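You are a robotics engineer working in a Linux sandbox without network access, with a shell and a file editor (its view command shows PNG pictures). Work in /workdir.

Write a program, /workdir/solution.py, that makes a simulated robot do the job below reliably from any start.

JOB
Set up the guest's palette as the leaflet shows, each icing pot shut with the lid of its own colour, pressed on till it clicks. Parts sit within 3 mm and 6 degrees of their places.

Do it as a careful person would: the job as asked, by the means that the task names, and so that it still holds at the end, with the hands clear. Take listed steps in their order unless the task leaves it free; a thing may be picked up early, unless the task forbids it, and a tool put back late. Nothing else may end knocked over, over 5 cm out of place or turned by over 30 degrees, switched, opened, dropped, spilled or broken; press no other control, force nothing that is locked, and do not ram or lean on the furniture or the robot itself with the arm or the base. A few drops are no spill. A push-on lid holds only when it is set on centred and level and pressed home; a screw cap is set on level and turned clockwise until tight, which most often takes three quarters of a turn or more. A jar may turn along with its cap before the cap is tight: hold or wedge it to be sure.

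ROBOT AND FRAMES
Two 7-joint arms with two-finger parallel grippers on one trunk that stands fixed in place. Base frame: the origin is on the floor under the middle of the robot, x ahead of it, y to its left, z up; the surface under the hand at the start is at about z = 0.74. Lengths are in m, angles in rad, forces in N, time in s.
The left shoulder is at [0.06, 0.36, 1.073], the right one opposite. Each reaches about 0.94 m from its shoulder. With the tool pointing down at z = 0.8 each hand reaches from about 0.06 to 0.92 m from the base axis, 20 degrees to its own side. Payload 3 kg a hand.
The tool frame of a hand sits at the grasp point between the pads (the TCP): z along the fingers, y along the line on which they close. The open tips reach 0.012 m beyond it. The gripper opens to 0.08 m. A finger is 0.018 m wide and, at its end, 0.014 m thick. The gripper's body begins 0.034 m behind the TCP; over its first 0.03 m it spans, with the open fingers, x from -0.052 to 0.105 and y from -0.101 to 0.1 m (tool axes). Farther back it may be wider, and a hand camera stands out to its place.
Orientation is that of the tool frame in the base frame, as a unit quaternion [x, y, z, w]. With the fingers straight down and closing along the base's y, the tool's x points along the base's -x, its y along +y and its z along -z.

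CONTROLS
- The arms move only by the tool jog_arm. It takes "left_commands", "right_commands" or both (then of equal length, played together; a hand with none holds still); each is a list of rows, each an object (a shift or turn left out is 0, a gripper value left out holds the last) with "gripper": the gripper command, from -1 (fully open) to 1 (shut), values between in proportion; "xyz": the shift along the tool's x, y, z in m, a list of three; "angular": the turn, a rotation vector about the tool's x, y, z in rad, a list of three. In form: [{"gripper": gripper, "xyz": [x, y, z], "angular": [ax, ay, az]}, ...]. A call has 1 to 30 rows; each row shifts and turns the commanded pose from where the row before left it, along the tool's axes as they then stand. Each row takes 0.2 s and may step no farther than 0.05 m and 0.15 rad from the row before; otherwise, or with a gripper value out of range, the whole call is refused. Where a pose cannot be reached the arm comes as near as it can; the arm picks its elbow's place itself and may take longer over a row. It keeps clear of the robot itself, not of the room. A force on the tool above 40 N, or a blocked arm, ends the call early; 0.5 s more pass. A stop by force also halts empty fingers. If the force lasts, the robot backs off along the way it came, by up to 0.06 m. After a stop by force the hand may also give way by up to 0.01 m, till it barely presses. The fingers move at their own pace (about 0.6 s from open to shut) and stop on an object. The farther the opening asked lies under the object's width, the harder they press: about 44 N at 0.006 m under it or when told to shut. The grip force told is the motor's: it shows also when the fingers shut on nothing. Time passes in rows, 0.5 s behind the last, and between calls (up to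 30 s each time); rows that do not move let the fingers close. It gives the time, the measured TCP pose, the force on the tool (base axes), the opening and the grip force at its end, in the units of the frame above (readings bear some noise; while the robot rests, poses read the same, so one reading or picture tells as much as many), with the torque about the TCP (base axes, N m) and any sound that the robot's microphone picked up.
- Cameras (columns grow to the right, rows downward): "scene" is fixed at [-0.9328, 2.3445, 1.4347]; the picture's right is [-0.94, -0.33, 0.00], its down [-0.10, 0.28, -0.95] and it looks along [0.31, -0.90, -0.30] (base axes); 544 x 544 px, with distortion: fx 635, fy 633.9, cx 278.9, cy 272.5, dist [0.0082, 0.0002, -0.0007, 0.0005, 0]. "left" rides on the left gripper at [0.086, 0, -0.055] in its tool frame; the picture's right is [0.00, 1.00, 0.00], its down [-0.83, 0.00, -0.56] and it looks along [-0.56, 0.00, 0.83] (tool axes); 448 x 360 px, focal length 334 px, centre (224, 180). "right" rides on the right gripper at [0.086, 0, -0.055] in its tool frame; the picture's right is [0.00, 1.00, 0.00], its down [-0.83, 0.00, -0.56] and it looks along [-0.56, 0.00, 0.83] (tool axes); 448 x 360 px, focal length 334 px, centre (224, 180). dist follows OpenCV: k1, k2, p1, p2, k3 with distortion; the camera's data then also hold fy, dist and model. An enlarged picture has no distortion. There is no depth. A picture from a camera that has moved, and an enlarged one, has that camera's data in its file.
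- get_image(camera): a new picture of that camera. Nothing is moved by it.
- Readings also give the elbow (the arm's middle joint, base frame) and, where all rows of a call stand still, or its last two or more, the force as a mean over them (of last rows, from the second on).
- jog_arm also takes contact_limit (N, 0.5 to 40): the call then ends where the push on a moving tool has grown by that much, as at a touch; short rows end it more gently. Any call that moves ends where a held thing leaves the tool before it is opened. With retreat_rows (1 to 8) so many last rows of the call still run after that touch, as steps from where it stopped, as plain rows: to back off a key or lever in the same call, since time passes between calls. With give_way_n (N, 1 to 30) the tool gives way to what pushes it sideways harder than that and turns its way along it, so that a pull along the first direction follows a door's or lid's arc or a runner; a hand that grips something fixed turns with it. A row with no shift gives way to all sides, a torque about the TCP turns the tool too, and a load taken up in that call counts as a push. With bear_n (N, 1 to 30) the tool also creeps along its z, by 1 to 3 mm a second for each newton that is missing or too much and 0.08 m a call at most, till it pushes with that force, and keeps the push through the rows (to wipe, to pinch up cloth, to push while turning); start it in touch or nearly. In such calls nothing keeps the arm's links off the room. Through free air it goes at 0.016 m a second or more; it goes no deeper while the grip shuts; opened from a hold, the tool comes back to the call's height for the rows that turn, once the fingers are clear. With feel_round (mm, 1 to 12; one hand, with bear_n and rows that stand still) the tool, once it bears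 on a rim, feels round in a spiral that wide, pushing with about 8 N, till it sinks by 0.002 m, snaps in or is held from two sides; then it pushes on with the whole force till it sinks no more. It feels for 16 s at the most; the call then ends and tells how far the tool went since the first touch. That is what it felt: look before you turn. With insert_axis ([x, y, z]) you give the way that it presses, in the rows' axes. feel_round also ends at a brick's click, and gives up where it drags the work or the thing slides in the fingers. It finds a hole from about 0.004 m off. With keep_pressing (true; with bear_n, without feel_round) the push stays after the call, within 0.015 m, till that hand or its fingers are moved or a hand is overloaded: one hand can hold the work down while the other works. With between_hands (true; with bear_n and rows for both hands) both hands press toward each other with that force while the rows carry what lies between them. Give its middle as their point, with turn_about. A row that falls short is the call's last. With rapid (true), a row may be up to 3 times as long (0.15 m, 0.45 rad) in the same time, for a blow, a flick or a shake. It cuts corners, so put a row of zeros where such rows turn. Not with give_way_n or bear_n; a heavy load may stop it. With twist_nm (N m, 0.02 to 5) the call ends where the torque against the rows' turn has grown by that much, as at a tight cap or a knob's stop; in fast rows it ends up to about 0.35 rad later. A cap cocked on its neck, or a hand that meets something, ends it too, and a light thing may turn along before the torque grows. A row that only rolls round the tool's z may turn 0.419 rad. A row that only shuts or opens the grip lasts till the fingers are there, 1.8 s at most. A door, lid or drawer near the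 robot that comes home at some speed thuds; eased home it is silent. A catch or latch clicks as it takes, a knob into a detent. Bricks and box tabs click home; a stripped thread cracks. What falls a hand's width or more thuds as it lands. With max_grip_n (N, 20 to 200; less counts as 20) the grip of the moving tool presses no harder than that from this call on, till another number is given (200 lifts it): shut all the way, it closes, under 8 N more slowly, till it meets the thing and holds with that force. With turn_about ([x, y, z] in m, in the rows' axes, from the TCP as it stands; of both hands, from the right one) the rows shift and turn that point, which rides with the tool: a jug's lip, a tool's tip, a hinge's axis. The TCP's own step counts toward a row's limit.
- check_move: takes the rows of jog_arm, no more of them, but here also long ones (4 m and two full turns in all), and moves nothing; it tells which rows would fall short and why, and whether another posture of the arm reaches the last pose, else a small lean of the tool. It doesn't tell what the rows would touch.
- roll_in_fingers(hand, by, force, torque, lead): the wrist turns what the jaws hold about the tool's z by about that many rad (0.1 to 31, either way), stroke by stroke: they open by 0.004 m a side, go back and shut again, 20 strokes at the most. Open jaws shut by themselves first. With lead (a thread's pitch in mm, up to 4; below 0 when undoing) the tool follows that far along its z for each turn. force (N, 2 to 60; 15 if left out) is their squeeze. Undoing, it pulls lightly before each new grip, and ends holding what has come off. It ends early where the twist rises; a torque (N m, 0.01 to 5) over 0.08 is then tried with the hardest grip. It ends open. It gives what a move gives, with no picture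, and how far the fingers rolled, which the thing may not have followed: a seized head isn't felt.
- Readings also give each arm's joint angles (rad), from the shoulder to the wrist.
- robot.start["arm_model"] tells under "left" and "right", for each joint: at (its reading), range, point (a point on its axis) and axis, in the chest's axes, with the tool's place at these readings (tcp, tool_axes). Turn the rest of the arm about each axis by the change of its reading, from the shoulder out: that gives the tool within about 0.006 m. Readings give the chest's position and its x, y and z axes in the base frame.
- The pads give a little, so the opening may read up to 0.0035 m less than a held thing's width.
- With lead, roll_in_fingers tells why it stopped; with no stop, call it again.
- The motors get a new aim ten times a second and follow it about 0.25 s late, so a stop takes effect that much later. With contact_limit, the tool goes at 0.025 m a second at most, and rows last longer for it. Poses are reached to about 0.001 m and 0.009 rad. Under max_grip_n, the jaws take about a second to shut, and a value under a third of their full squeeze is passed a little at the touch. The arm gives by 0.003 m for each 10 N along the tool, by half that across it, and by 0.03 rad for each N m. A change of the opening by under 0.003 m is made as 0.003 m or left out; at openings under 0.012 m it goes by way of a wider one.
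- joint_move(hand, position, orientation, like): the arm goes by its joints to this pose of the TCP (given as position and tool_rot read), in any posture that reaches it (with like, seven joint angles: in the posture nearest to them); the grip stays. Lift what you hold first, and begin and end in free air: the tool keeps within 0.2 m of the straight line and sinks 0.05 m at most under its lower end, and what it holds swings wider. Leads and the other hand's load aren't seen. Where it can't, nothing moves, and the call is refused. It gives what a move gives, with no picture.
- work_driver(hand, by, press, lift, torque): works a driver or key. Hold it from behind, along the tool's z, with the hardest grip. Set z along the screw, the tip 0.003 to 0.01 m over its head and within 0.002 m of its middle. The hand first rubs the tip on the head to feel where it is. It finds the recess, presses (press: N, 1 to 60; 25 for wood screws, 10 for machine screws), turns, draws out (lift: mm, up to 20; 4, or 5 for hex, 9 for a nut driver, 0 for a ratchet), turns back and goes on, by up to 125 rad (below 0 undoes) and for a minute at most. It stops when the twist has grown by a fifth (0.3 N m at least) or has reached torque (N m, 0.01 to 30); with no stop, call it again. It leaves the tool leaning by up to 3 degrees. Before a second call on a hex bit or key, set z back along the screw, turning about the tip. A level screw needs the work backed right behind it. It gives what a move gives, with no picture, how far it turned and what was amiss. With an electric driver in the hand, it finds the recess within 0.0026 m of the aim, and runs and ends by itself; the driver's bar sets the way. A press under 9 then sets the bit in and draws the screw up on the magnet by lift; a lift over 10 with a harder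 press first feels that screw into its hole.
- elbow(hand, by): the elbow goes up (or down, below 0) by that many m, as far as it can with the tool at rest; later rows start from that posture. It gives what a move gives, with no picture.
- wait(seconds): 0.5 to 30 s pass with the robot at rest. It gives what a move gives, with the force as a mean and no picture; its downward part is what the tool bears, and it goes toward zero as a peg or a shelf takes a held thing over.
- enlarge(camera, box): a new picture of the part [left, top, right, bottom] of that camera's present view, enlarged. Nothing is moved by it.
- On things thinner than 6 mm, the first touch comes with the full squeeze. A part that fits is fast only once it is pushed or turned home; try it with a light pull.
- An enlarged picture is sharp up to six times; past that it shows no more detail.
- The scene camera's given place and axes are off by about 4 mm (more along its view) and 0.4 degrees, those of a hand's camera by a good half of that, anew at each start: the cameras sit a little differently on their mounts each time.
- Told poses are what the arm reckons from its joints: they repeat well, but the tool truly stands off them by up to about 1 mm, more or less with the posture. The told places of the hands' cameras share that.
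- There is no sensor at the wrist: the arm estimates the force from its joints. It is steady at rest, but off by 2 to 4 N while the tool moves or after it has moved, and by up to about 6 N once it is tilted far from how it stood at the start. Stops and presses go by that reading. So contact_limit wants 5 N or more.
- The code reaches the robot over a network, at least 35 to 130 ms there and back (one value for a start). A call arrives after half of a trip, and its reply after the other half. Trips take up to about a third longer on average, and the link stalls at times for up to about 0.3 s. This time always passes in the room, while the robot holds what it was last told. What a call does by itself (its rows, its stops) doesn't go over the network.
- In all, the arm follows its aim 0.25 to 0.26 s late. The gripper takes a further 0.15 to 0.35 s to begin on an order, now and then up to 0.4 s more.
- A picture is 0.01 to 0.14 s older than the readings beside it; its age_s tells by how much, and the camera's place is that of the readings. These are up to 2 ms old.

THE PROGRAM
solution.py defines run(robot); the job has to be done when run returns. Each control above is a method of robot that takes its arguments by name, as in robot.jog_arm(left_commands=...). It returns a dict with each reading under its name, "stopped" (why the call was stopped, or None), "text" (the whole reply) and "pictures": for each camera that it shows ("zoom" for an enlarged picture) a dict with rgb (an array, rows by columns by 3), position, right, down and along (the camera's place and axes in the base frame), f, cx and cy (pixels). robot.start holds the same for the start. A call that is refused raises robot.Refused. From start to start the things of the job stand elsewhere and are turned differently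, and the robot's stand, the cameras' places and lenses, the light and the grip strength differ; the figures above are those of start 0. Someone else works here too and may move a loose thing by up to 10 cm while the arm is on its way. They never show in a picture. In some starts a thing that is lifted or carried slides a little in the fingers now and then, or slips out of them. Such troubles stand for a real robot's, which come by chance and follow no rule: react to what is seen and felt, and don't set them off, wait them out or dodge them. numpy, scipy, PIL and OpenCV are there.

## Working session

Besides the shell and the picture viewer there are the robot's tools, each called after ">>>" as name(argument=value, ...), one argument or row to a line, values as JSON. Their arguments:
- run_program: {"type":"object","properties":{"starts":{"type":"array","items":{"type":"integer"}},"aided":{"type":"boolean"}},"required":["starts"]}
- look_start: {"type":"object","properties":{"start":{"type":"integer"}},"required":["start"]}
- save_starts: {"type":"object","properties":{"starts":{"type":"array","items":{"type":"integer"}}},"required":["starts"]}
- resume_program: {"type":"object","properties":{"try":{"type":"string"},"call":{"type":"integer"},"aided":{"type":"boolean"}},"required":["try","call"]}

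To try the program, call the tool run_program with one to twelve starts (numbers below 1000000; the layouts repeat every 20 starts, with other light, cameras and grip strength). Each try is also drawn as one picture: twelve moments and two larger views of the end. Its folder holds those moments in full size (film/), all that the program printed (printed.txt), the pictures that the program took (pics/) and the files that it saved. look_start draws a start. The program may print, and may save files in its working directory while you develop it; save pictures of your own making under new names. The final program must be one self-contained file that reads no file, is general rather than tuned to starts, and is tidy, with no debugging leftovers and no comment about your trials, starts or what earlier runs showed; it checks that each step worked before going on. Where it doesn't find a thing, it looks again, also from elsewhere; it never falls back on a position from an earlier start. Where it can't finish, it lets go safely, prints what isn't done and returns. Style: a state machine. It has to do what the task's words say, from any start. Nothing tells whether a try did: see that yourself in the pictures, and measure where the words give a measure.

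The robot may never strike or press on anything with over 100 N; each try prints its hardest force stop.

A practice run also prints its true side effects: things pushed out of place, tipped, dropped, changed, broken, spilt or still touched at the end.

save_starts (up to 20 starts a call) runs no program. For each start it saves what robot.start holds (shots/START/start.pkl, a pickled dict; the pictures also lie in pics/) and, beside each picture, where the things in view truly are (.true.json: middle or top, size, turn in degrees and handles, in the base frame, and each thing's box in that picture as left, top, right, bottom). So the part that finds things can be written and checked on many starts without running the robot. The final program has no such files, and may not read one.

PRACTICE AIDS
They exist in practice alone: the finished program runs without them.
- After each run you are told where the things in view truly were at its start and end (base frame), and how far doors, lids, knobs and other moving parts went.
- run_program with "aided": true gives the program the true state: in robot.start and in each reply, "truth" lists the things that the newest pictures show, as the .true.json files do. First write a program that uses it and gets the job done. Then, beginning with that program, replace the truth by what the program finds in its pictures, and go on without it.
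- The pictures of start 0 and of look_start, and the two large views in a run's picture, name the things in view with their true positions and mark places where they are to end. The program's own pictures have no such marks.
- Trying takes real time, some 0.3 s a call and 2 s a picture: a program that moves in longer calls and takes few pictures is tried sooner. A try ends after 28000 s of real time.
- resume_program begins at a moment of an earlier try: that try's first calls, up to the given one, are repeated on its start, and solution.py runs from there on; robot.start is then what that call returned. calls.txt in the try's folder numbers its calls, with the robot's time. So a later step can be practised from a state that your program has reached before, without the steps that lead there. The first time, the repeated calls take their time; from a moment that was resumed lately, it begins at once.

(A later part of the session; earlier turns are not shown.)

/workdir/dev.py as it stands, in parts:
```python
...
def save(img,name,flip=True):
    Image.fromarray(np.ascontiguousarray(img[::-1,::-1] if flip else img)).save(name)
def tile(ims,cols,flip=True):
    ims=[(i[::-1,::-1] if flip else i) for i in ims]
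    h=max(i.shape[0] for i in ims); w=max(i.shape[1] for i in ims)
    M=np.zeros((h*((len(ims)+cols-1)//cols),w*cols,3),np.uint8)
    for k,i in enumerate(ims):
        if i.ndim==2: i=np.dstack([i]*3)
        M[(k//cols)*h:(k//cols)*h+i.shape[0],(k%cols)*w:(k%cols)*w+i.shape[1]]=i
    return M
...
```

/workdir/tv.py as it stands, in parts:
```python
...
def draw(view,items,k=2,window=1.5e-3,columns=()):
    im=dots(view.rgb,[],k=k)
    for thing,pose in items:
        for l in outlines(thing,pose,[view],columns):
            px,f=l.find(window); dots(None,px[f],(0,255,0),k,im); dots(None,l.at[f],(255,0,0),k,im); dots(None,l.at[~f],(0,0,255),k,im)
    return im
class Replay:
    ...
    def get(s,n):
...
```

```bash
cd /workdir && cat src/f_hand.py
```

```text
# ---------------------------------------------------------------- the hands

FULL_OPENING = 0.08
SAFE_HEIGHT = 1.08                      # a hand this high clears all that stands on the table
FINGERS_DOWN = np.diag([-1.0, 1.0, -1.0])


def tool_axes(yaw, tilt=0.0):
    """Fingers down and closing level. At yaw 0 the camera is on the robot's side; a tilt above 0 raises it."""
    return turn_z(yaw) @ turn([0.0, tilt, 0.0]) @ FINGERS_DOWN


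def finger_points(opening):
    half = opening / 2 / MM
    one = np.vstack([grid([-10, 0, 10], half + np.array([0, 7, 14]), [12])]
                    + [grid([-10, 0, 10], [half + thick], [z]) for z, thick in ((2, 14), (-8, 14), (-21, 20))])
    return np.vstack([one, one * [1, -1, 1]]) * MM


def hand_points():
    """Points on the gripper's body, its camera, the box opposite, and the wrist."""
    across, angles = np.linspace(-103, 103, 19), np.linspace(0, 2 * np.pi, 16, endpoint=False)
    wrist = [[58 * np.cos(a), 58 * np.sin(a), z] for a in angles for z in (-110, -150, -200, -250)]
    return np.vstack([grid([-22, 0, 22], across, [-34]), grid([-32, 32], across, [-60, -100]),
                      grid([0], [-103, 103], [-60, -100]), grid([45, 57], [-12, 0, 12], [-50]),
                      grid([70, 83, 96, 110], [-14, 0, 14], [-45]), grid([110], [-14, 0, 14], [-65, -85]),
                      grid([-54, -42], [-24, -12, 0, 12, 24], [-45]), grid([-54], [-24, 0, 24], [-81]), wrist]) * MM


class Hand:
    """One arm with its gripper and camera."""

    BODY = hand_points()

    def __init__(self, robot, side):
        self.robot, self.side, self.sign = robot, side, 1 if side == "left" else -1
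        self.shoulder = np.array(robot.start["chest position"]) + [0.06, 0.36 * self.sign, 0.0]
        self.rest = Pose([0.32, 0.52 * self.sign, SAFE_HEIGHT + 0.02], tool_axes(0))
        self.heard = ""
        self.read(robot.start)
        self.aim = self.pose
        self.told_mount = self.pose.inverse() @ camera_pose(robot.start["pictures"][side])
        self.mount = self.told_mount
        self.load = None

    def read(self, reply):
        rotation = Rotation.from_quat(reply[f"{self.side}_tool_rot"])
        self.pose = Pose(reply[f"{self.side}_position"], rotation.as_matrix())
        self.opening = reply[f"{self.side}_gripper_width"]
        self.squeeze = reply[f"{self.side}_finger_force"]
        self.force = np.array(reply[f"{self.side}_contact_force"])
        self.heard += str(reply.get("heard") or "")

    def heading(self, pose):
        offset = pose.p - self.shoulder
        return np.arctan2(offset[1], offset[0])

    def twist(self, pose):
        """The wrist's turn from the middle of its range."""
        yaw = np.arctan2(-pose.R[0, 1], pose.R[1, 1])
        return wrap(yaw - self.heading(pose) + self.sign * np.pi / 4)

    def stretch(self, pose):
        """The distance from the shoulder to the wrist joint."""
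        along = pose.R[:, 2]
        offset = pose.p - 0.207 * along - self.shoulder
        return length(offset - 0.088 * unit(offset - (offset @ along) * along))

    def reaches(self, pose):
        return 0.2 < self.stretch(pose) < 0.703 and abs(self.twist(pose)) < 2.45

    def line(self, start, end, step, angle):
        """Poses on the way from start to end, easing in and out, with the wrist kept within its range."""
        swing = self.twist(end) + self.heading(end) - self.twist(start) - self.heading(start)
        rest = turn_vector(turn_z(-swing) @ end.R @ start.R.T)
        count = np.ceil(1.3 * max(length(end.p - start.p) / step, length(rest) / angle + abs(swing) / angle, 0.1))
        shares = np.arange(1, count + 1) / count
        shares -= 0.3 * np.sin(2 * np.pi * shares) / (2 * np.pi)
        return [Pose(start.p + s * (end.p - start.p), turn_z(s * swing) @ turn(s * rest) @ start.R) for s in shares]

    def way(self, start, stops, step, angle):
        return [pose for pair in itertools.pairwise([start, *stops]) for pose in self.line(*pair, step, angle)]

    @staticmethod
    def rows(start, poses):
        steps = [before.inverse() @ after for before, after in itertools.pairwise([start, *poses])]
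        return [{"xyz": step.p.tolist(), "angular": turn_vector(step.R).tolist()} for step in steps]

    def jog(self, rows, **limits):
        """Plays the rows; tells whether they ran to their end."""
        reply = self.robot.jog_arm(**{f"{self.side}_commands": rows}, **limits)
        self.read(reply)
        if reply["stopped"]:
            self.aim = self.pose
        return not reply["stopped"]

    def move(self, *stops, step=0.048, opening=None, **limits):
        """Moves straight from stop to stop; tells whether nothing ended the move early."""
        poses = self.way(self.aim, stops, step, 0.145)
        rows = self.rows(self.aim, poses)
        if opening is not None:
            rows[0]["gripper"] = 1 - 2 * opening / FULL_OPENING
        for first in range(0, len(rows), 30):
            if not self.jog(rows[first:first + 30], **limits):
                return False
        self.aim = poses[-1]
        return True

    def rise(self, height, **options):
        return self.move(self.aim.shifted(UP * height), **options)

    def aim_for(self, pose):
        """What to aim at to get to the pose, given how far the hand stands off its present aim."""
        return Pose(pose.p + self.aim.p - self.pose.p, pose.R @ self.pose.R.T @ self.aim.R)

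    def arrived(self):
        return (length(self.pose.p - self.aim.p) < 4 * MM
                and length(turn_vector(self.pose.R.T @ self.aim.R)) < 0.03)

    def can_follow(self, stops):
        """Asks the robot whether it reaches the stops one after the other."""
        rows = self.rows(self.aim, self.way(self.aim, stops, 0.5, 1.5))
        return "every row is in reach" in self.robot.check_move(**{f"{self.side}_commands": rows})["text"]

    def set_opening(self, opening, **limits):
        return self.jog([{"gripper": 1 - 2 * opening / FULL_OPENING}], **limits)

    def holds(self, part):
        return abs(self.opening - part.width) < 4 * MM and self.squeeze > 5

    def look(self):
        return View(self.robot.get_image(camera=self.side)["pictures"][self.side], self)

    def camera_at(self, place, yaw, slant):
        """The pose that puts the camera at the place, looking that far from straight down."""
        along = self.told_mount.R[:, 2]
        axes = tool_axes(yaw, np.arctan2(-along[0], along[2]) - slant)
        return Pose(place - axes @ self.told_mount.p, axes)


# ---------------------------------------------------------------- planning

def load_points(part):
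    angles = np.linspace(0, 2 * np.pi, 12, endpoint=False)
    ring = part.radius * np.c_[np.cos(angles), np.sin(angles), np.zeros(12)]
    return part.pose.apply(np.vstack([ring + UP * z for z in np.linspace(0, part.height, 4)] + [np.zeros((1, 3))]))


def clearances(scene, poses, opening, *but, load=None):
    """For each pose of a hand, how near it comes to an obstacle."""
    body = len(Hand.BODY)
    shape = np.vstack([Hand.BODY, finger_points(opening)] + ([load_points(load)] if load else []))
    points = np.array([pose.apply(shape) for pose in poses]).reshape(len(poses), len(shape), 3)
    return np.minimum(scene.gap(points, *but).min(1), points[:, :body, 2].min(1) - TABLE - BOARD)


def route(scene, hand, start, end, opening):
    """Stops that lead from start to end: straight up, across as low as is clear, and straight down."""
    front = scene.palette.pose.p - [0.05, 0.0, 0.0]
    but = [hand.load] if hand.load else []
    for z in np.arange(max(start.p[2], end.p[2]), 0.98, 0.015):
        first, last = Pose([*start.p[:2], z], start.R), Pose([*end.p[:2], z], end.R)
        detour = [Pose([*front[:2], z], pose.R) for pose in (start, end)]
        for stops in ([last], [*detour, last]):
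            poses = hand.way(first, stops, 0.02, 0.12)
            if (all(abs(hand.twist(pose)) < 2.6 and hand.stretch(pose) < 0.712 for pose in poses)
                    and clearances(scene, [first, *poses], opening, *but, load=hand.load).min() > 14 * MM):
                return [first, *stops, end]
    high = max(SAFE_HEIGHT + (hand.load.grip_at if hand.load else 0), start.p[2], end.p[2])
    return [within_reach(hand, Pose([*pose.p[:2], high], pose.R)) for pose in (start, end)] + [end]


def within_reach(hand, pose):
    """The pose, drawn toward the shoulder as far as needed."""
    while hand.stretch(pose) > 0.705:
        pose = pose.shifted(5 * MM * unit((hand.shoulder - pose.p) * [1, 1, 0]))
    return pose


def upright_hold(part, tilt):
    """The part's pose in the tool frame when it is gripped standing, with the tool tilted so."""
    axes = tool_axes(0, tilt)
    on_tool, height = np.zeros(3), part.grip_at
    if part.kind == "lid":
        on_tool, height = UP * 8 * MM, part.grip_at + 9 * MM * abs(np.sin(tilt)) - 4 * MM * (1 - np.cos(tilt))
    return Pose(UP * height - axes @ on_tool, axes).inverse()


def tool_for(place, yaw, hold):
    """The tool's pose that stands a part, held so, upright at the place."""
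    return Pose(place, turn_z(yaw)) @ hold.inverse()


def open_for(part):
    return part.width + (18 if part.kind == "brush" else 13) * MM


def release_for(part):
    return part.width + (13 if part.kind == "brush" else 7) * MM


def yaws_for(part, pose):
    """The yaws at which a hand may hold the part in that pose."""
    if isinstance(part, FlatBrush):
        return pose.yaw + np.array([0, np.pi])
    return np.radians(np.arange(0, 360, 7.5))


def rate_grips(scene, hand, part, pose, hold, opening):
    """Cost and yaw of each way in which the hand can hold the part standing in that pose, the best first."""
    grips = [(yaw, tool_for(pose.p, yaw, hold)) for yaw in yaws_for(part, pose)]
    grips = [(yaw, tool) for yaw, tool in grips if hand.reaches(tool) and hand.reaches(tool.shifted(UP * 0.06))]
    but = [part, scene.parts["pot", part.colour]] if part.kind == "lid" and pose.p[2] > TABLE + 0.02 else [part]
    gaps = clearances(scene, [tool for _, tool in grips], opening, *but)
    return sorted((0.03 * max(0, 15 - gap / MM) ** 2 + 0.25 * (hand.twist(tool) - hand.sign * 0.5) ** 2
                   + 30 * max(0, hand.stretch(tool) - 0.66) + 20 * max(0, 0.3 - hand.stretch(tool)), yaw)
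                  for (yaw, tool), gap in zip(grips, gaps) if gap > 2 * MM)


class Plan:
    """Which hand takes a part and how, and where it stands it: in its seat or, for a start, on a free spot."""

    def __init__(self, cost, hand, hold, pick_yaw, place_yaw, spot=None):
        self.cost, self.hand, self.hold = cost, hand, hold
        self.pick_yaw, self.place_yaw, self.spot = pick_yaw, place_yaw, spot


TILTS = np.radians([0, -12, 12, -22, 24, -30, 36, 50])


def plans_for(scene, hands, part, spot=None):
    """The ways to bring the part to its seat, or to the spot, the best first."""
    plans = []
    for tilt, hand in itertools.product(TILTS, hands):
        strain = (14 if part.kind == "lid" else 7) * abs(tilt) + 0.5 * (tilt != 0)
        if any(plan.cost < strain for plan in plans):
            continue
        hold = upright_hold(part, tilt)
        picks = rate_grips(scene, hand, part, part.pose, hold, open_for(part))
        places = rate_grips(scene, hand, part, spot or scene.seat(part), hold, release_for(part)) if picks else []
        switch = 0.6 * (length(hand.pose.p - hand.rest.p) < 0.02)
        pairs = [Plan(strain + switch + pick_cost + place_cost + 0.15 * abs(wrap(pick - place)), hand, hold, pick, place, spot)
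                 for (pick_cost, pick), (place_cost, place) in itertools.product(picks, places)]
        plans += sorted(pairs, key=lambda plan: plan.cost)[:60:20]
    return sorted(plans, key=lambda plan: plan.cost)


def free_spots(scene, part):
    """Places on the table close round the palette with room for the part, the nearest to the robot first."""
    middle = scene.palette.pose.p
    places = middle + grid(np.arange(-0.16, 0.17, 0.02), np.arange(-0.24, 0.25, 0.02), [0])
    room = np.minimum(scene.gap(places + UP * 5 * MM, part), scene.palette.gap(places))
    places = places[(room > part.radius + 15 * MM) & (length(places - part.pose.p) > 0.05)]
    return [Pose(place) for place in sorted(places, key=lambda place: length(place - [0.4, 0.0, TABLE]))]
```

```bash
cd /workdir && cat src/g_job.py tail.py build.py tv.py
```

```text
# ---------------------------------------------------------------- the job

class State(enum.Enum):
    FIND_PALETTE = enum.auto()
    SURVEY = enum.auto()
    NEXT_PART = enum.auto()
    SEARCH = enum.auto()
    PLAN = enum.auto()
    APPROACH = enum.auto()
    GRASP = enum.auto()
    CARRY = enum.auto()
    AIM = enum.auto()
    INSERT = enum.auto()
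    PRESS = enum.auto()
    RELEASE = enum.auto()
    VERIFY = enum.auto()
    LOST = enum.auto()
    FINAL_CHECK = enum.auto()
    GIVE_UP = enum.auto()
    WITHDRAW = enum.auto()
    END = enum.auto()


class Job:
    """The state machine. Each state is the method of its name, and returns the next state."""

    MOST_VISITS = 14        # of one state, for one part
    HOVER = 60 * MM
    TOUCH = 8

    def __init__(self, robot):
        self.robot = robot
        self.hands = [Hand(robot, "left"), Hand(robot, "right")]
        self.scene = Scene()
        self.hand, self.part, self.chosen = self.hands[0], None, None
        self.target = None
        self.visits = collections.Counter()
        self.shut = set()

    def run(self):
        state = State.FIND_PALETTE
        while state is not State.END:
            self.visits[state, self.part] += 1
            if self.visits[state, self.part] > self.MOST_VISITS:
                print(f"Too many tries at {state.name} for the {self.part}.")
                state = State.GIVE_UP
            try:
                state = getattr(self, state.name.lower())()
            except self.robot.Refused as refusal:
                print(f"The robot refused a call: {refusal}")
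                state = State.END if state in (State.GIVE_UP, State.WITHDRAW) else State.GIVE_UP
        missing = [str(part) for part in self.scene.parts.values() if not part.seated]
        print("Not done: " + ", ".join(missing) + "." if missing else "The palette is set up.")

    # ------------------------------------------------------------ moving about

    def fly(self, hand, pose):
        """Goes to the pose by way of the safe height."""
        high = [within_reach(hand, Pose([*each.p[:2], max(each.p[2], SAFE_HEIGHT)], each.R)) for each in (hand.aim, pose)]
        return hand.move(*high, pose, opening=FULL_OPENING) and hand.arrived()

    def travel(self, pose, opening=None):
        """Goes to the pose on a low way round what is known to stand on the table."""
        hand = self.hand
        stops = route(self.scene, hand, hand.aim, pose, opening or hand.opening)
        return hand.move(*stops, opening=opening) and hand.arrived()

    def use(self, hand):
        """Makes this hand the working one, and puts the other out of its way."""
        self.hand = hand
        for other in self.hands:
            if other is not hand and length(other.aim.p - other.rest.p) > MM:
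                self.fly(other, other.rest)

    def look_from(self, hand, places, slant):
        """Views from high camera places, as far as the hand reaches them."""
        views = []
        for place in places:
            self.fly(hand, within_reach(hand, hand.camera_at(np.array([*place, SAFE_HEIGHT + 0.1]), 0.0, slant)))
            views.append(hand.look())
        return views

    # ------------------------------------------------------------ getting to know the table

    def find_palette(self):
        views = []
        for y, x in itertools.product((0.05, -0.2, 0.35, -0.5), (0.5, 0.7)):
            self.use(self.hands[0 if y > 0 else 1])
            views += self.look_from(self.hand, [(x, y)], 0.1)
            pose = spot_palette(self.scene.palette, views)
            if pose:
                self.scene.set_palette(pose)
                return State.SURVEY
        print("The palette is nowhere to be seen.")
        return State.GIVE_UP

    def survey(self):
        """Calibrates both cameras on the palette, and finds the parts and the obstacles."""
        scene, overview, points = self.scene, [], []
        stereo = np.array([(0, 0), (0.045, 0), (-0.02, 0.04), (-0.025, -0.035)])
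        for hand in self.hands:
            self.use(hand)
            middle, side = scene.palette.pose.p[:2], np.array([1, hand.sign])
            near = self.look_from(hand, middle + side * [(-0.1, 0.1), (-0.07, 0.24)], 0.1)
            stations = [((0.06, 0.17), 0.55)] + [((-0.08, 0.38), 0.4)] * (hand.side == "right")
            groups = [self.look_from(hand, middle + side * place + stereo, slant) for place, slant in stations]
            if not self.calibrate(hand, near):
                return State.FIND_PALETTE
            overview += near + [view for group in groups for view in group[1:3]]
            points += [raised_points(group) for group in groups]
        for part in scene.parts.values():
            if not part.seated:
                part.pose = spot_standing(part, scene.floor(part), overview, [])
        scene.note_block()
        scene.set_clutter(np.vstack(points))
        return State.NEXT_PART

    def calibrate(self, hand, far_views):
        """Finds how the camera sits on the hand, from views of the palette at several yaws."""
        palette, views = self.scene.palette, []
        station = np.array([*palette.pose.p[:2], 0.905])
        station += 0.03 * unit((hand.shoulder - station) * [1, 1, 0])
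        for twist in (1.9, 0.65, -0.65, -1.9):
            yaw = hand.heading(Pose(station)) + hand.sign * (twist - np.pi / 4)
            pose = within_reach(hand, Pose(station, tool_axes(yaw, 0.15)))
            if hand.move(pose) if views else self.fly(hand, pose):
                views.append(hand.look())
        hand.mount, views = hand.told_mount, views + far_views
        pose = fit(palette, palette.pose, views, (0.02, 0.02, 0, 0, 0, 0.1), np.array([7, 4, 2, 1, 1]) * MM,
                   self.scene.occluders(palette), mount_spread=[3 * MM] * 3 + [0.005] * 3)
        self.scene.set_palette(pose)
        return all(support(palette, pose, [view], slack=1.5 * MM)[0] > 0.5 for view in views[:5])

    def track_palette(self, view):
        """Refits the palette near its known pose; tells whether it is there."""
        palette, columns = self.scene.palette, self.scene.occluders(self.scene.palette)
        steps = np.arange(-6, 7, 1.5) * MM
        pose = search(palette, palette.pose, [view], grid(steps, steps, [0], [0], [0], [-0.03, 0, 0.03]), 2 * MM, columns)
        pose = fit(palette, pose, [view], (5 * MM, 5 * MM, 0, 0, 0, 0.03), (3 * MM, 1.5 * MM, MM), columns)
        share, count = support(palette, pose, [view], columns)
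        if share < 0.45 or count < 25:
            return False
        self.scene.set_palette(pose)
        return True

    def track_load(self, view):
        """Refits the held part, which may have slid in the fingers; tells whether it is seen there."""
        part, steps = self.part, np.arange(-14, 15, 2) * MM
        spread, windows = (3 * MM, 0.5 * MM, 3 * MM, 0, 0.05, 0), (2 * MM, MM, 0.7 * MM)
        slid = search(part, part.pose, [view], grid(steps, [0], steps, [0], np.arange(-8, 9) * 0.04, [0]), 2 * MM)
        poses = [fit(part, pose, [view], spread, windows) for pose in (part.pose, slid)]
        shares = [support(part, pose, [view], slack=0.4 * MM)[0] for pose in poses]
        if max(shares) < 0.4:
            return False
        part.pose = poses[1] if shares[1] > shares[0] + 0.08 else poses[0]
        return True

    # ------------------------------------------------------------ choosing and finding a part

    def next_part(self):
        self.part = next((part for part in self.scene.parts.values() if not part.seated), None)
        if not self.part:
            return State.FINAL_CHECK
        return State.PLAN if self.part.pose else State.SEARCH

    def search(self):
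        """Looks for the part round its last place, and else all over the table."""
        scene, part = self.scene, self.part
        if part.pose:
            place = part.pose.p[:2]
            self.use(min(self.hands, key=lambda hand: length(hand.shoulder[:2] - place) - 0.15 * (hand is self.hand)))
            views = self.look_from(self.hand, place + np.array([(-0.2, 0.08), (-0.2, -0.08), (-0.03, 0.0)]), 0.25)
            pose = spot_palette(scene.palette, views, scene.occluders(scene.palette))
            if pose:
                scene.set_palette(pose)
            for each in scene.parts.values():
                if each is part or each.kind == part.kind == "brush" and not each.seated:
                    each.pose = spot_standing(each, scene.floor(each), views, scene.occluders(each))
            scene.note_block()
            if part.pose:
                return State.PLAN
        if self.visits[State.SEARCH, part] > 3:
            print(f"The {part} is nowhere to be seen.")
            return State.GIVE_UP
        return State.FIND_PALETTE

    def plan(self):
        scene, part = self.scene, self.part
        for spot in [None, *free_spots(scene, part)[:12] * (part.kind != "brush")]:
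            for plan in plans_for(scene, self.hands, part, spot)[:6]:
                self.use(plan.hand)
                grasp = tool_for(part.pose.p, plan.pick_yaw, plan.hold)
                place = tool_for((spot or scene.seat(part)).p, plan.place_yaw, plan.hold)
                over_grasp, over_place = (pose.shifted(UP * self.HOVER) for pose in (grasp, place))
                if plan.hand.can_follow([over_grasp, grasp, over_grasp, over_place, place]):
                    self.chosen = plan
                    return State.APPROACH
        print(f"No hand has a clear way to take the {part}.")
        return State.SEARCH

    # ------------------------------------------------------------ taking it

    def approach(self):
        """Goes over the part and finds its exact place."""
        scene, part, plan = self.scene, self.part, self.chosen
        grasp = tool_for(part.pose.p, plan.pick_yaw, plan.hold)
        if not self.travel(grasp.shifted(UP * self.HOVER), open_for(part)):
            return State.SEARCH
        view = self.hand.look()
        pose, _ = check_standing(part, part.pose.p[:2], part.pose.p[2], [view], scene.occluders(part), 14 * MM)
        if not pose:
            return State.SEARCH
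        moved = length(pose.p - part.pose.p)
        part.pose = pose @ Pose(R=turn_z(part.pose.yaw - pose.yaw))
        return State.GRASP if moved < 5 * MM else State.PLAN

    def grasp(self):
        part, plan, hand = self.part, self.chosen, self.hand
        foot = part.pose.apply(UP * part.grip_at) - UP * part.grip_at
        grasp = hand.aim_for(tool_for(foot, plan.pick_yaw, plan.hold))
        above = part.height - part.grip_at + 20 * MM
        if not (hand.move(grasp.shifted(UP * self.HOVER), grasp.shifted(UP * above), step=0.03)
                and hand.move(grasp, contact_limit=self.TOUCH)):
            hand.rise(self.HOVER, step=0.02)
            return State.APPROACH
        hand.set_opening(0.0, max_grip_n=part.squeeze)
        part.pose, part.holder, hand.load = plan.hold, hand, part
        if not hand.holds(part):
            return State.LOST
        return State.CARRY

    def lost(self):
        """The part isn't in the fingers: backs away and looks for it."""
        part, hand = self.part, self.hand
        part.pose, part.holder, hand.load = Pose([*hand.pose.p[:2], TABLE]), None, None
        print(f"The {part} is not in the fingers.")
        hand.set_opening(max(hand.opening, open_for(part)))
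        hand.rise(self.HOVER, step=0.02)
        return State.SEARCH

    # ------------------------------------------------------------ setting it in

    def goal(self):
        """Where the held part's foot is to go, and the height at which it first meets something there."""
        if self.chosen.spot:
            return self.chosen.spot.p, TABLE
        return self.scene.seat(self.part).p, self.scene.seat_top(self.part)

    def tool_over(self, place, height):
        return tool_for([*place[:2], height], self.chosen.place_yaw, self.part.pose)

    def carry(self):
        part, hand = self.part, self.hand
        if not (hand.rise(36 * MM if part.kind == "brush" else 20 * MM, step=0.02) and hand.holds(part)):
            return State.LOST
        place, top = self.goal()
        if not self.travel(self.tool_over(place, top + (40 if part.kind == "lid" else 25) * MM)):
            return State.CARRY if hand.holds(part) else State.LOST
        return State.AIM

    def aim(self):
        """Brings the part's foot just over its goal, judging both from the same picture."""
        scene, part, hand = self.scene, self.part, self.hand
        off_seat = np.zeros(3)
        for look in range(4):
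            view = hand.look()
            if not (hand.holds(part) and self.track_load(view)):
                return State.LOST
            if not self.chosen.spot and not self.track_palette(view):
                print("The palette has moved.")
                return State.GIVE_UP
            place, top = self.goal()
            if part.kind == "lid" and not self.chosen.spot and look == 0:
                pot = scene.parts["pot", part.colour]
                pose, _ = check_standing(pot, pot.pose.p[:2], pot.pose.p[2], [view], scene.occluders(pot), 2 * MM)
                if pose:
                    off_seat = pose.p - pot.pose.p
            self.target = place + off_seat
            tool = self.tool_over(self.target, top + 4 * MM)
            miss = (view.tool @ part.pose).p - self.target
            if look and length(miss[:2]) < 0.6 * MM:
                break
            aim = hand.aim_for(tool)
            if not hand.move(Pose([*aim.p[:2], max(aim.p[2], hand.aim.p[2])], aim.R), aim, step=0.015):
                return State.CARRY if hand.holds(part) else State.LOST
        return State.PRESS if part.kind == "lid" and not self.chosen.spot else State.INSERT

    def height_left(self):
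        return (self.hand.pose @ self.part.pose).p[2] - self.target[2]

    def insert(self):
        hand = self.hand
        hand.rise(-self.height_left() - 0.3 * MM, step=0.004, contact_limit=self.TOUCH)
        if not hand.holds(self.part):
            return State.LOST
        if self.height_left() < 3 * MM:
            return State.RELEASE
        hand.rise(self.goal()[1] + 15 * MM - self.target[2] - self.height_left(), step=0.01)
        return State.AIM

    def press(self):
        """Sets the lid on and presses, a little harder each time, till it clicks."""
        hand = self.hand
        hand.heard, unloaded = "", hand.force[2]
        hand.rise(2 * MM - self.height_left(), step=0.004, contact_limit=self.TOUCH)
        for _ in range(8):
            if not hand.holds(self.part):
                return State.LOST
            if "snap" in hand.heard or "click" in hand.heard:
                self.shut.add(self.part)
                return State.RELEASE
            if self.height_left() > 4.5 * MM or hand.force[2] - unloaded > 30:
                break
            hand.rise(-2.5 * MM)
        hand.move(hand.pose.shifted(UP * 40 * MM), step=0.01)
        return State.AIM

    def release(self):
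        part, hand = self.part, self.hand
        hand.set_opening(release_for(part))
        part.pose, part.holder, hand.load = Pose(self.target, turn_z(self.chosen.place_yaw)), None, None
        hand.move(Pose([*hand.aim.p[:2], hand.pose.p[2] + self.HOVER], hand.aim.R), step=0.02)
        return State.VERIFY

    def verify(self):
        scene, part, view = self.scene, self.part, self.hand.look()
        if self.chosen.spot:
            return State.PLAN
        self.track_palette(view)
        seat = scene.seat(part)
        pose, _ = check_standing(part, seat.p[:2], seat.p[2], [view], scene.occluders(part), 4 * MM)
        if pose and length(pose.p - seat.p) < 2.5 * MM:
            scene.set_seated(part, True)
            print(f"The {part} is in place.")
            return State.NEXT_PART
        print(f"The {part} is not seen in its place.")
        return State.SEARCH

    # ------------------------------------------------------------ ending

    def final_check(self):
        return State.WITHDRAW

    def give_up(self):
        """Sets down what is held, gently."""
        hand = self.hand
        if hand.load:
            hand.move(hand.aim.shifted(UP * (TABLE - (hand.pose @ hand.load.pose).p[2])), contact_limit=self.TOUCH)
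            hand.set_opening(open_for(hand.load))
            hand.load.pose, hand.load.holder, hand.load = None, None, None
            hand.rise(self.HOVER, step=0.02)
        return State.WITHDRAW

    def withdraw(self):
        self.use(None)
        return State.END


def run(robot):
    Job(robot).run()


# ================= development tail =================
import time as _t, traceback as _tb, pickle as _pk
_LOG=open('log.txt','w'); _T0=_t.time()
def log(*a): _LOG.write(' '.join(str(x) for x in a)+'\n'); _LOG.flush()
_print=print
def print(*a):
    log('PRINT',*a)
    if 'is in place' not in str(a[0]): _print(*a)
def mm(v): return np.round(np.array(v,float)*1000,1).tolist()
class Spy:
    def __init__(s,robot): s._r=robot; s.start=robot.start; s.Refused=robot.Refused; s.n=0; s.truth=robot.start.get('truth'); s.clock=0
    def __getattr__(s,name):
        def call(**kw):
            s.n+=1
            r=getattr(s._r,name)(**kw)
            s.clock=r.get('clock',s.clock)
            if r.get('truth') and name=='get_image': s.truth=r['truth']
            if r.get('stopped'): log('  STOP',s.n,name,{k:v for k,v in kw.items() if 'commands' not in k},r['stopped'],[r.get(k+'_contact_force') for k in ('left','right') if k+'_commands' in kw])
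            if r.get('heard'): log('  HEARD',s.n,r['heard'])
            if name=='check_move' and 'every row is in reach' not in r['text']: log('  CHECK',r['text'][:300].replace('\n',' '))
            return r
        return call
_J=None; _VIEWS={}
def _true(part,near):
    T=_J.robot.truth
    if not T: return None
    T=T['things'] if isinstance(T,dict) else T
    nm={'pot':'icing pot','lid':'pot lid','shaker':'sprinkle shaker','palette':'welled palette'}.get(part.kind) or ('flat brush' if part.colour=='red' else 'round brush')
    c=[t for t in T if t['name']==nm]
    return min(c,key=lambda t:length(np.array(t['centre'])-near)) if c else None
def _cmp(part,pose):
    c=pose.apply(UP*(part.height/2 if part.kind!='palette' else .017)); t=_true(part,c)
    return '' if t is None else f"err {mm(c-t['centre'])} tilt {np.degrees(pose.lean):.1f}/{t['tilt']}"
def _wrap_state(name):
    f=getattr(Job,name)
    def g(self):
        log(f"[{self.robot.n} {self.robot.clock:.0f}s {_t.time()-_T0:.0f}r] {name} {self.part} {self.hand.side if self.hand else ''}")
        r=f(self)
        if name=='plan' and r is State.APPROACH:
            p=self.chosen; log(f"  plan {p.hand.side} cost {p.cost:.2f} tilt {np.degrees(np.pi-p.hold.lean):.0f} yaw {np.degrees(wrap(p.pick_yaw)):.0f} {np.degrees(wrap(p.place_yaw)):.0f} at {mm(self.part.pose.p)} spot {p.spot and mm(p.spot.p)}")
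        if name=='approach' and r is State.GRASP: log('  seen',_cmp(self.part,self.part.pose))
        if name=='survey':
            log('  mounts',[(mm(h.told_mount.p),mm(h.mount.p),mm(turn_vector(h.mount.R@h.told_mount.R.T))) for h in self.hands],'pal',mm(self.scene.palette.pose.p),round(np.degrees(self.scene.palette.pose.yaw),2),'missing',[str(p) for p in self.scene.parts.values() if not p.pose])
            np.save('clutter.npy',self.scene.clutter.data)
            _pk.dump(dict(pal=(self.scene.palette.pose.p,self.scene.palette.pose.R),parts={k:p.pose and (p.pose.p,p.pose.R) for k,p in self.scene.parts.items()}),open('scene.pkl','wb'))
        if name in('insert','press'): log('  left',mm(self.height_left()) if self.part.holder else '','F',self.hand.force.tolist(),'w',self.hand.opening)
        return r
    setattr(Job,name,g)
for _s in State:
    if _s is not State.END: _wrap_state(_s.name.lower())
_look=Hand.look
def _look2(self):
    v=_look(self); v.n=_J.robot.n
    P=lambda p:p and (p.p,p.R)
    _VIEWS[v.n]=dict(side=self.side,opening=self.opening,told=P(self.told_mount),mount=P(self.mount),pose=P(self.pose),aim=P(self.aim),truth=_J.robot.truth,part=_J.part and (_J.part.kind,_J.part.colour),pal=P(_J.scene.palette.pose),
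        parts={k:(P(p.pose),p.holder and p.holder.side,p.seated) for k,p in _J.scene.parts.items()},block=_J.scene.block)
    return v
Hand.look=_look2
_tl=Job.track_load
def _tl2(self,view):
    ok=_tl(self,view); p=self.part; d=p.pose.p-self.chosen.hold.p
    log(f"  load#{view.n} {ok} slid {mm(d)} {np.degrees(turn_vector(p.pose.R@self.chosen.hold.R.T)[1]):.1f}deg sup {support(p,p.pose,[view],slack=.4*MM)[0]:.2f}",_cmp(p,view.tool@p.pose)); return ok
Job.track_load=_tl2
_tp=Job.track_palette
def _tp2(self,view):
    P=self.scene.palette; a=self.scene.seat(self.part).p if self.part else P.pose.p; ok=_tp(self,view); b=self.scene.seat(self.part).p if self.part else P.pose.p
    log(f"  pal#{view.n} {ok} seatmove {mm(b-a)[:2]} sup %.2f/%d"%support(P,P.pose,[view],self.scene.occluders(P)),_cmp(P,P.pose), 'miss %s'%mm((view.tool@self.part.pose).p-b) if self.part and self.part.holder else ''); return ok
Job.track_palette=_tp2
def run(robot):
    global _J
    _J=Job(Spy(robot))
    try: _J.run()
    except Exception: log(_tb.format_exc()); _print(_tb.format_exc()[-600:])
    finally: _pk.dump(_VIEWS,open('views.pkl','wb')); log('end',_J.robot.n,_J.robot.clock,_t.time()-_T0)
import glob,sys
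src=''.join(open(f).read() for f in sorted(glob.glob('src/*.py')))
open('core.py','w').write(src)
tail=open(sys.argv[1]).read() if len(sys.argv)>1 else ''
open('solution.py' if len(sys.argv)>1 or '--final' in sys.argv else 'core_only.txt','w').write(src+tail)
import subprocess; subprocess.run(['python','build.py'])
from dev import *
import core as C
from core import *
np.set_printoptions(precision=2,suppress=True,linewidth=170)
NOM=Pose([0.086,0,-0.055],Rotation.from_matrix(np.array([[0,1,0],[-0.8264,0,-0.5632],[-0.5632,0,0.8264]]).T).as_matrix())
class H:
    def __init__(s,side,start=None):
        s.side=side; s.opening=.08; s.told_mount=NOM
        if start is not None:
            t=Pose(start[side+'_position'],Rotation.from_quat(start[side+'_tool_rot']).as_matrix())
            s.told_mount=t.inverse()@camera_pose(start['pictures'][side])
        s.mount=s.told_mount
import pickle
def hands(s):
    st=pickle.load(open(f'shots/{s%20}/start.pkl','rb'))
    return {k:H(k,st) for k in ('left','right')}
def survey(s):
    h=hands(s); return h,[View(load(f),h['left' if 'left' in f else 'right']) for f in sorted(glob.glob(f'sv/{s}/*.png'))[3:]]
def draw(view,items,k=2,window=1.5e-3,columns=()):
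    im=dots(view.rgb,[],k=k)
    for thing,pose in items:
        for l in outlines(thing,pose,[view],columns):
            px,f=l.find(window); dots(None,px[f],(0,255,0),k,im); dots(None,l.at[f],(255,0,0),k,im); dots(None,l.at[~f],(0,0,255),k,im)
    return im
class Replay:
    def __init__(s,run):
        s.dir=glob.glob(f'runs/{run}*')[0]; s.V=pickle.load(open(s.dir+'/views.pkl','rb')); s.F=dict(zip(s.V,sorted((f for f in glob.glob(s.dir+'/pics/*.png') if not f.split('/')[-1].startswith('000_') and 'zoom' not in f),key=lambda f:int(f.split('/')[-1].split('_')[0]))))
    def get(s,n):
        d=s.V[n]; h=H(d['side']); h.told_mount=Pose(*d['told']); h.mount=Pose(*d['mount']); h.opening=d['opening']; h.pose=Pose(*d['pose'])
        f=s.F[n]; v=View(load(f),h); v.n=n; v.truth=d['truth']
        sc=Scene()
        if d['pal']: sc.palette.pose=Pose(*d['pal'])
        sc.block=d['block']
        for k,(p,holder,seated) in d['parts'].items():
            q=sc.parts[k]; q.pose=p and Pose(*p); q.holder=h if holder else None; q.seated=seated
        sc.palette.filled={q.colour for q in sc.parts.values() if q.seated}
        return v,sc,d['part'] and sc.parts[d['part']]
def gray(m,k=2,scale=150): return cv2.resize(np.dstack([np.clip(m*scale,0,255).astype(np.uint8)]*3),None,fx=k,fy=k)
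```

```bash
cd /workdir && cat dev.py && ls runs runs/009_start0 runs/009_start0/film && ls runs/009_start0/pics | wc -l && cat shots/0/pics/*left*.true.json | head -c 1500; ls shots/0 shots/0/pics
```

```text
import json, glob, numpy as np, cv2
from PIL import Image
def load(path):
    path=path.replace('.png','')
    d=json.load(open(path+'.json'))
    d={k:(np.array(v) if isinstance(v,list) else v) for k,v in d.items()}
    d['rgb']=np.array(Image.open(path+'.png').convert('RGB'))
    return d
def save(img,name,flip=True):
    Image.fromarray(np.ascontiguousarray(img[::-1,::-1] if flip else img)).save(name)
def tile(ims,cols,flip=True):
    ims=[(i[::-1,::-1] if flip else i) for i in ims]
    h=max(i.shape[0] for i in ims); w=max(i.shape[1] for i in ims)
    M=np.zeros((h*((len(ims)+cols-1)//cols),w*cols,3),np.uint8)
    for k,i in enumerate(ims):
        if i.ndim==2: i=np.dstack([i]*3)
        M[(k//cols)*h:(k//cols)*h+i.shape[0],(k%cols)*w:(k%cols)*w+i.shape[1]]=i
    return M
def dots(rgb,uv,col=(255,0,0),k=2,img=None):
    if img is None: img=cv2.resize(rgb,None,fx=k,fy=k,interpolation=cv2.INTER_CUBIC)
    for u,v in uv:
        x,y=int(round((u+.5)*k-.5)),int(round((v+.5)*k-.5))
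        if 0<=x<img.shape[1] and 0<=y<img.shape[0]: img[y,x]=col; img[max(y-1,0):y+1,max(x-1,0):x+1]=col
    return img
def truth(s):
    T=[]
    for f in sorted(glob.glob(f'shots/{s}/pics/*.true.json'))+sorted(glob.glob(f'sv/{s}/*.true.json')):
        for t in json.load(open(f))['things']:
            if not any(t['name']==u['name'] and np.allclose(t['centre'],u['centre'],atol=.002) for u in T): T.append(t)
    return T
runs:
002_start0
003_start0
004_start0
005_start0
005_start1
005_start2
005_start3
005_start4
005_start5
005_start6
005_start7
005_start8
005_start9
006_start10
006_start11
006_start12
006_start13
006_start14
006_start15
006_start16
006_start17
006_start18
006_start19
007_start0
008_start0
009_start0

runs/009_start0:
calls.txt
clutter.npy
film
film.png
log.txt
pics
printed.txt
scene.pkl
solution.py
views.pkl

runs/009_start0/film:
00_0s.png
01_26s.png
02_60s.png
03_103s.png
04_127s.png
05_166s.png
06_221s.png
07_273s.png
08_338s.png
09_421s.png
10_550s.png
11_668s.png
328
{"time_s": 0.0, "things": [{"name": "welled palette", "centre": [0.52, -0.045, 0.757], "size": [0.303, 0.226, 0.034], "yaw": -90.0, "tilt": 0, "foot_top_z": [0.74, 0.774], "box": [0, 0, 280, 190]}, {"name": "icing pot", "centre": [0.436, 0.236, 0.757], "size": [0.04, 0.04, 0.034], "yaw": -123.0, "tilt": 0, "foot_top_z": [0.74, 0.774], "box": [410, 0, 448, 38]}, {"name": "icing pot", "centre": [0.355, 0.088, 0.757], "size": [0.04, 0.04, 0.034], "yaw": 142.0, "tilt": 0, "foot_top_z": [0.74, 0.774]}, {"name": "icing pot", "centre": [0.595, 0.231, 0.757], "size": [0.04, 0.04, 0.034], "yaw": 158.0, "tilt": 0, "foot_top_z": [0.74, 0.774], "box": [362, 146, 411, 192]}, {"name": "icing pot", "centre": [0.345, 0.249, 0.757], "size": [0.04, 0.04, 0.034], "yaw": -151.0, "tilt": 0, "foot_top_z":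 [0.74, 0.774]}, {"name": "icing pot", "centre": [0.738, 0.235, 0.757], "size": [0.04, 0.04, 0.034], "yaw": -167.0, "tilt": 0, "foot_top_z": [0.74, 0.774], "box": [341, 240, 379, 278]}, {"name": "icing pot", "centre": [0.489, 0.148, 0.757], "size": [0.04, 0.04, 0.034], "yaw": -167.0, "tilt": 0, "foot_top_z": [0.74, 0.774], "box": [302, 45, 355, 99]}, {"name": "sprinkle shaker", "centre": [0.613, 0.162, 0.77], "size": [0.031, 0.031, 0.06], "yaw": -140.0, "tilt": 0, "foot_top_z": [0.74, 0.8], "box": [305, 164, 346, 216]}, {"name": "sprinkle shaker", "centre": [0.684, 0.153, 0.77], "size": [0.031, 0.031, 0.06], "yaw": 131.0, "tilt": 0, "foot_top_z": [0.74, 0.8], "box": [290, 212, 325, 263]}, {"name":shots/0:
pics
start.pkl

shots/0/pics:
000_left.json
000_left.png
000_left.true.json
000_right.json
000_right.png
000_right.true.json
000_scene.json
000_scene.png
000_scene.true.json
```

View /workdir/start0/pics/000_scene.png

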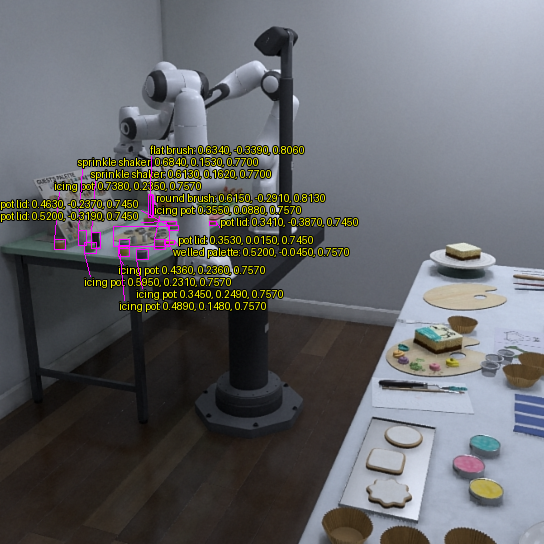

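```bash
cd /workdir && grep -n "load#" runs/009_start0/log.txt | awk '{print $2,$3,$5,$6,$7,$8,$10,$12,$13,$14,$16}' | tr '\n' ';' | head -c 6000; echo; grep -E "\] (aim|grasp) (white|black)" runs/009_start0/log.txt
```

```text
load#64 True [-0.3, -0.3, 0.3] 0.0deg 0.76 [0.8, 0.1, -0.1] 0.1/0;load#66 True [-0.0, -0.2, 0.5] 0.6deg 0.75 [0.9, -0.2, -0.3] 0.5/0;load#68 True [-0.0, -0.2, 0.4] 0.4deg 0.73 [0.1, 0.3, 0.0] 0.3/0;load#95 True [-0.3, -0.3, 1.1] 0.6deg 0.82 [0.1, -0.0, -0.7] 0.7/0;load#97 True [-0.3, -0.3, 1.4] 0.9deg 0.77 [0.6, -0.7, -1.1] 0.4/1;load#99 True [-0.1, -0.3, 1.2] 0.8deg 0.73 [0.8, -0.5, -0.9] 0.5/1;load#101 True [-0.1, -0.4, 1.2] 0.8deg 0.70 [0.1, -0.6, -0.5] 0.3/1;load#114 True [-0.5, -0.4, -0.2] 0.2deg 0.79 [0.4, -0.3, -0.7] 0.1/0;load#116 True [0.0, -0.5, -0.2] 0.6deg 0.74 [-0.5, -0.0, -0.4] 0.5/0;load#118 True [-0.0, -0.5, -0.2] 0.6deg 0.79 [-0.6, 0.4, -0.6] 0.3/1;load#120 True [0.1, -0.5, -0.2] 0.6deg 0.77 [0.1, 0.4, -0.5] 0.4/0;load#133 True [0.3, -0.3, -0.3] -0.7deg 0.72 [0.1, -0.3, -0.3] 0.8/1;load#135 True [0.8, -0.3, -0.6] -0.6deg 0.62 [-0.5, 0.3, 0.3] 0.3/0;load#148 True [1.3, -0.4, -0.3] 1.5deg 0.77 [0.7, 0.2, -0.1] 1.1/0;load#150 True [2.0, -0.5, -0.5] 2.1deg 0.70 [0.7, 0.1, -0.0] 0.8/1;load#164 True [1.1, 0.4, -0.1] 0.7deg 0.73 [-1.2, 0.5, -0.4] 0.6/1;load#166 True [1.6, 0.4, -0.7] 0.3deg 0.60 [-1.0, -0.6, 0.2] 0.4/1;load#168 True [1.5, 0.5, -0.0] 1.0deg 0.64 [-1.3, 0.2, 0.0] 0.5/1;load#170 True [1.6, 0.4, -0.5] 0.6deg 0.62 [-0.7, -0.1, 0.1] 0.4/1;load#184 True [-0.8, 0.4, 0.6] -0.0deg 0.92 [84.1, -37.1, 77.5] 0.1/0;load#186 True [-0.6, 0.3, 0.5] -0.2deg 1.00 [84.6, -39.0, 42.7] 0.3/0;load#188 True [-0.2, 0.3, 0.1] 0.6deg 1.00 [84.6, -39.5, 42.4] 0.5/0;load#190 True [-0.2, 0.3, 0.2] 0.4deg 1.00 [85.4, -39.0, 42.4] 0.3/0;load#207 True [0.1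, 0.3, 0.4] 0.4deg 0.80 [-0.5, 0.8, -1.2] 0.1/1;load#209 True [0.4, 0.4, 0.0] 0.6deg 0.94 [-0.9, 0.5, -0.4] 0.6/1;load#211 True [0.1, 0.4, 0.2] -0.2deg 0.97 [-0.9, 0.5, -0.4] 0.8/0;load#213 True [-0.0, 0.4, 0.3] -0.4deg 0.97 [-0.6, 1.1, -0.8] 0.4/1;load#231 True [-1.5, 0.4, 1.1] -0.0deg 0.97 [0.7, 0.0, -0.6] 0.2/0;load#233 True [-1.1, 0.5, 0.7] 0.3deg 1.00 [0.4, -0.2, -0.8] 0.1/0;load#235 True [-1.4, 0.4, 1.0] -0.1deg 1.00 [0.7, 0.3, -1.0] 0.2/0;load#237 True [-1.4, 0.4, 0.9] -0.0deg 1.00 [0.4, -0.3, -1.0] 0.5/1;load#254 True [-0.7, 0.4, 0.9] -0.3deg 0.92 [0.5, 0.6, -1.1] 0.3/0;load#256 True [-0.4, 0.5, 0.6] 0.1deg 1.00 [0.7, 0.9, -0.1] 0.2/0;load#273 True [0.0, 0.3, -0.5] 0.5deg 0.89 [-0.9, 0.1, 0.7] 0.4/0;load#275 True [-0.1, 0.3, -0.4] 0.7deg 1.00 [-0.2, 0.1, 0.5] 0.1/1;load#277 True [-0.3, 0.3, -0.3] 0.5deg 1.00 [-0.1, 0.4, 0.5] 0.1/1;load#279 True [-0.2, 0.3, -0.4] 0.8deg 0.97 [-0.0, 0.1, 0.6] 0.2/1;load#296 True [-0.1, 0.4, 0.9] -0.1deg 0.92 [-0.2, 1.1, -0.2] 0.2/0;load#298 True [-0.2, 0.4, 1.0] -0.1deg 1.00 [-0.6, 1.7, -0.7] 0.3/0;load#300 True [-0.2, 0.4, 1.0] -0.3deg 1.00 [-0.5, 1.7, -0.6] 0.2/0;load#302 True [-0.2, 0.4, 1.0] -0.4deg 0.97 [0.0, 0.9, -0.5] 0.3/0;load#322 True [0.1, -0.1, 1.3] 0.5deg 0.62 [1.2, -0.1, -1.0] 0.7/0;load#324 True [1.7, -0.3, -0.8] 1.4deg 0.77 [-0.4, -0.0, 1.5] 0.6/1;load#326 True [2.2, -0.4, -1.2] 1.6deg 0.80 [-0.2, -0.1, 2.1] 0.4/1;load#328 True [2.4, -0.4, -1.4] 2.2deg 0.83 [0.2, 0.1, 1.7] 0.5/2;load#342 False [0.0, 0.0, 0.0] 0.0deg 0.28 [1.6, -0.4, -0.6] 0.2/0;load#359 True [-0.0, -0.3, 2.0] 0.7deg 0.53 [4.0, -2.6, -6.4] 0.6/0;load#361 False [-0.0, -0.3, 2.0] 0.7deg 0.21 [4.4, -2.1, -6.5] 0.3/1;
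[316 418s 608r] grasp white shaker left
[321 427s 619r] aim white shaker left
[336 440s 641r] grasp black shaker left
[341 448s 651r] aim black shaker left
[353 466s 673r] grasp black shaker left
[358 472s 681r] aim black shaker left
```

View /workdir/runs/009_start0/film.png

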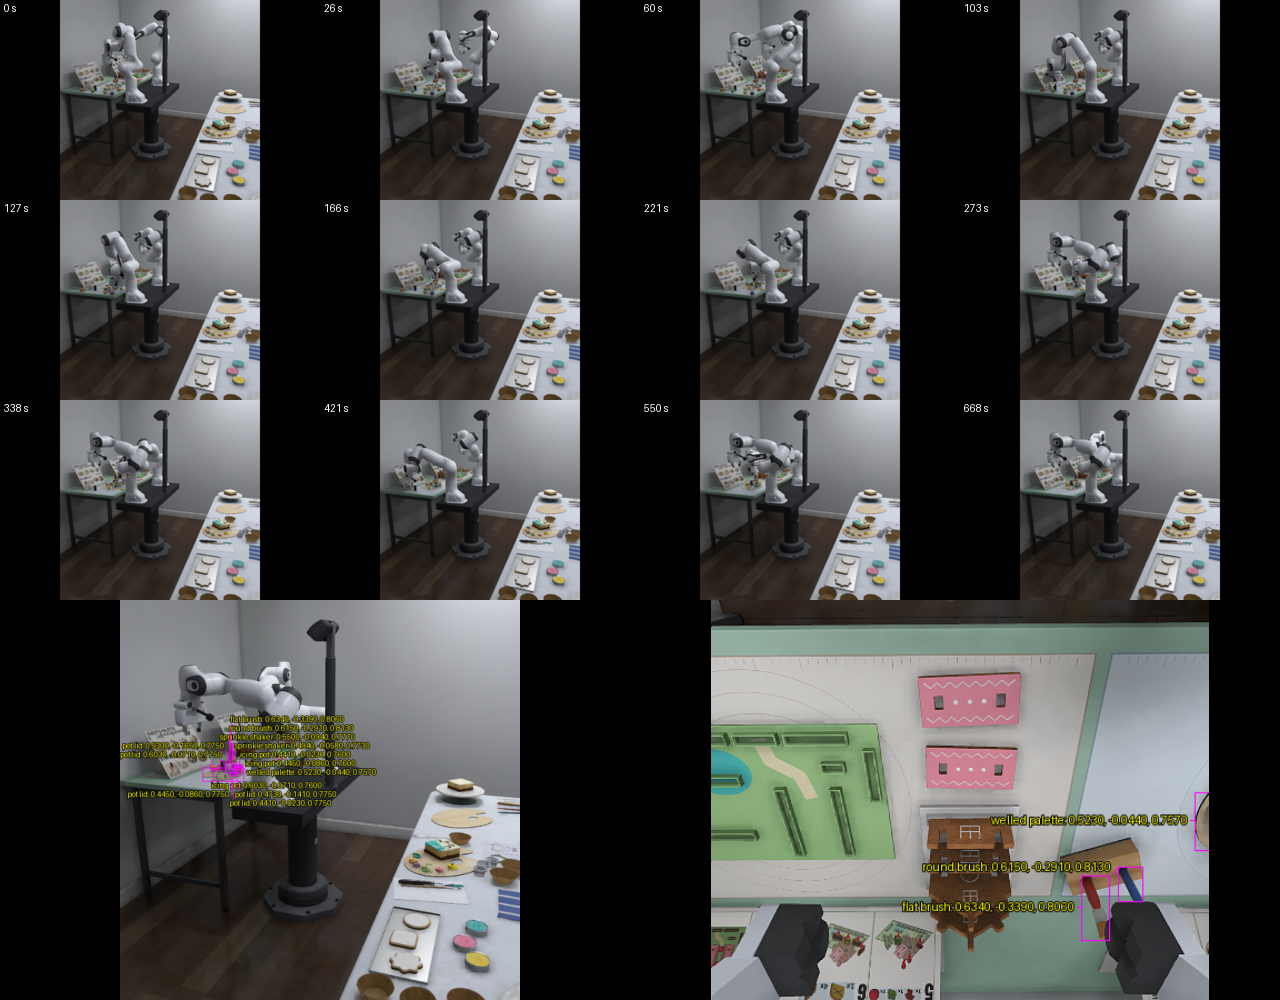

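```bash
cd /workdir && cat > t1.py <<'E'
from tv import *
R=Replay('009_start0')
ims=[]
for n in (322,328,342,359,148,170):
    v,sc,p=R.get(n)
    im=draw(v,[(p,p.pose)],k=3)
    ims.append(im[3*110:3*360,3*130:3*320])
save(tile(ims,3),'v/a.png',False)
E
python t1.py
```

```text
(no output)
```

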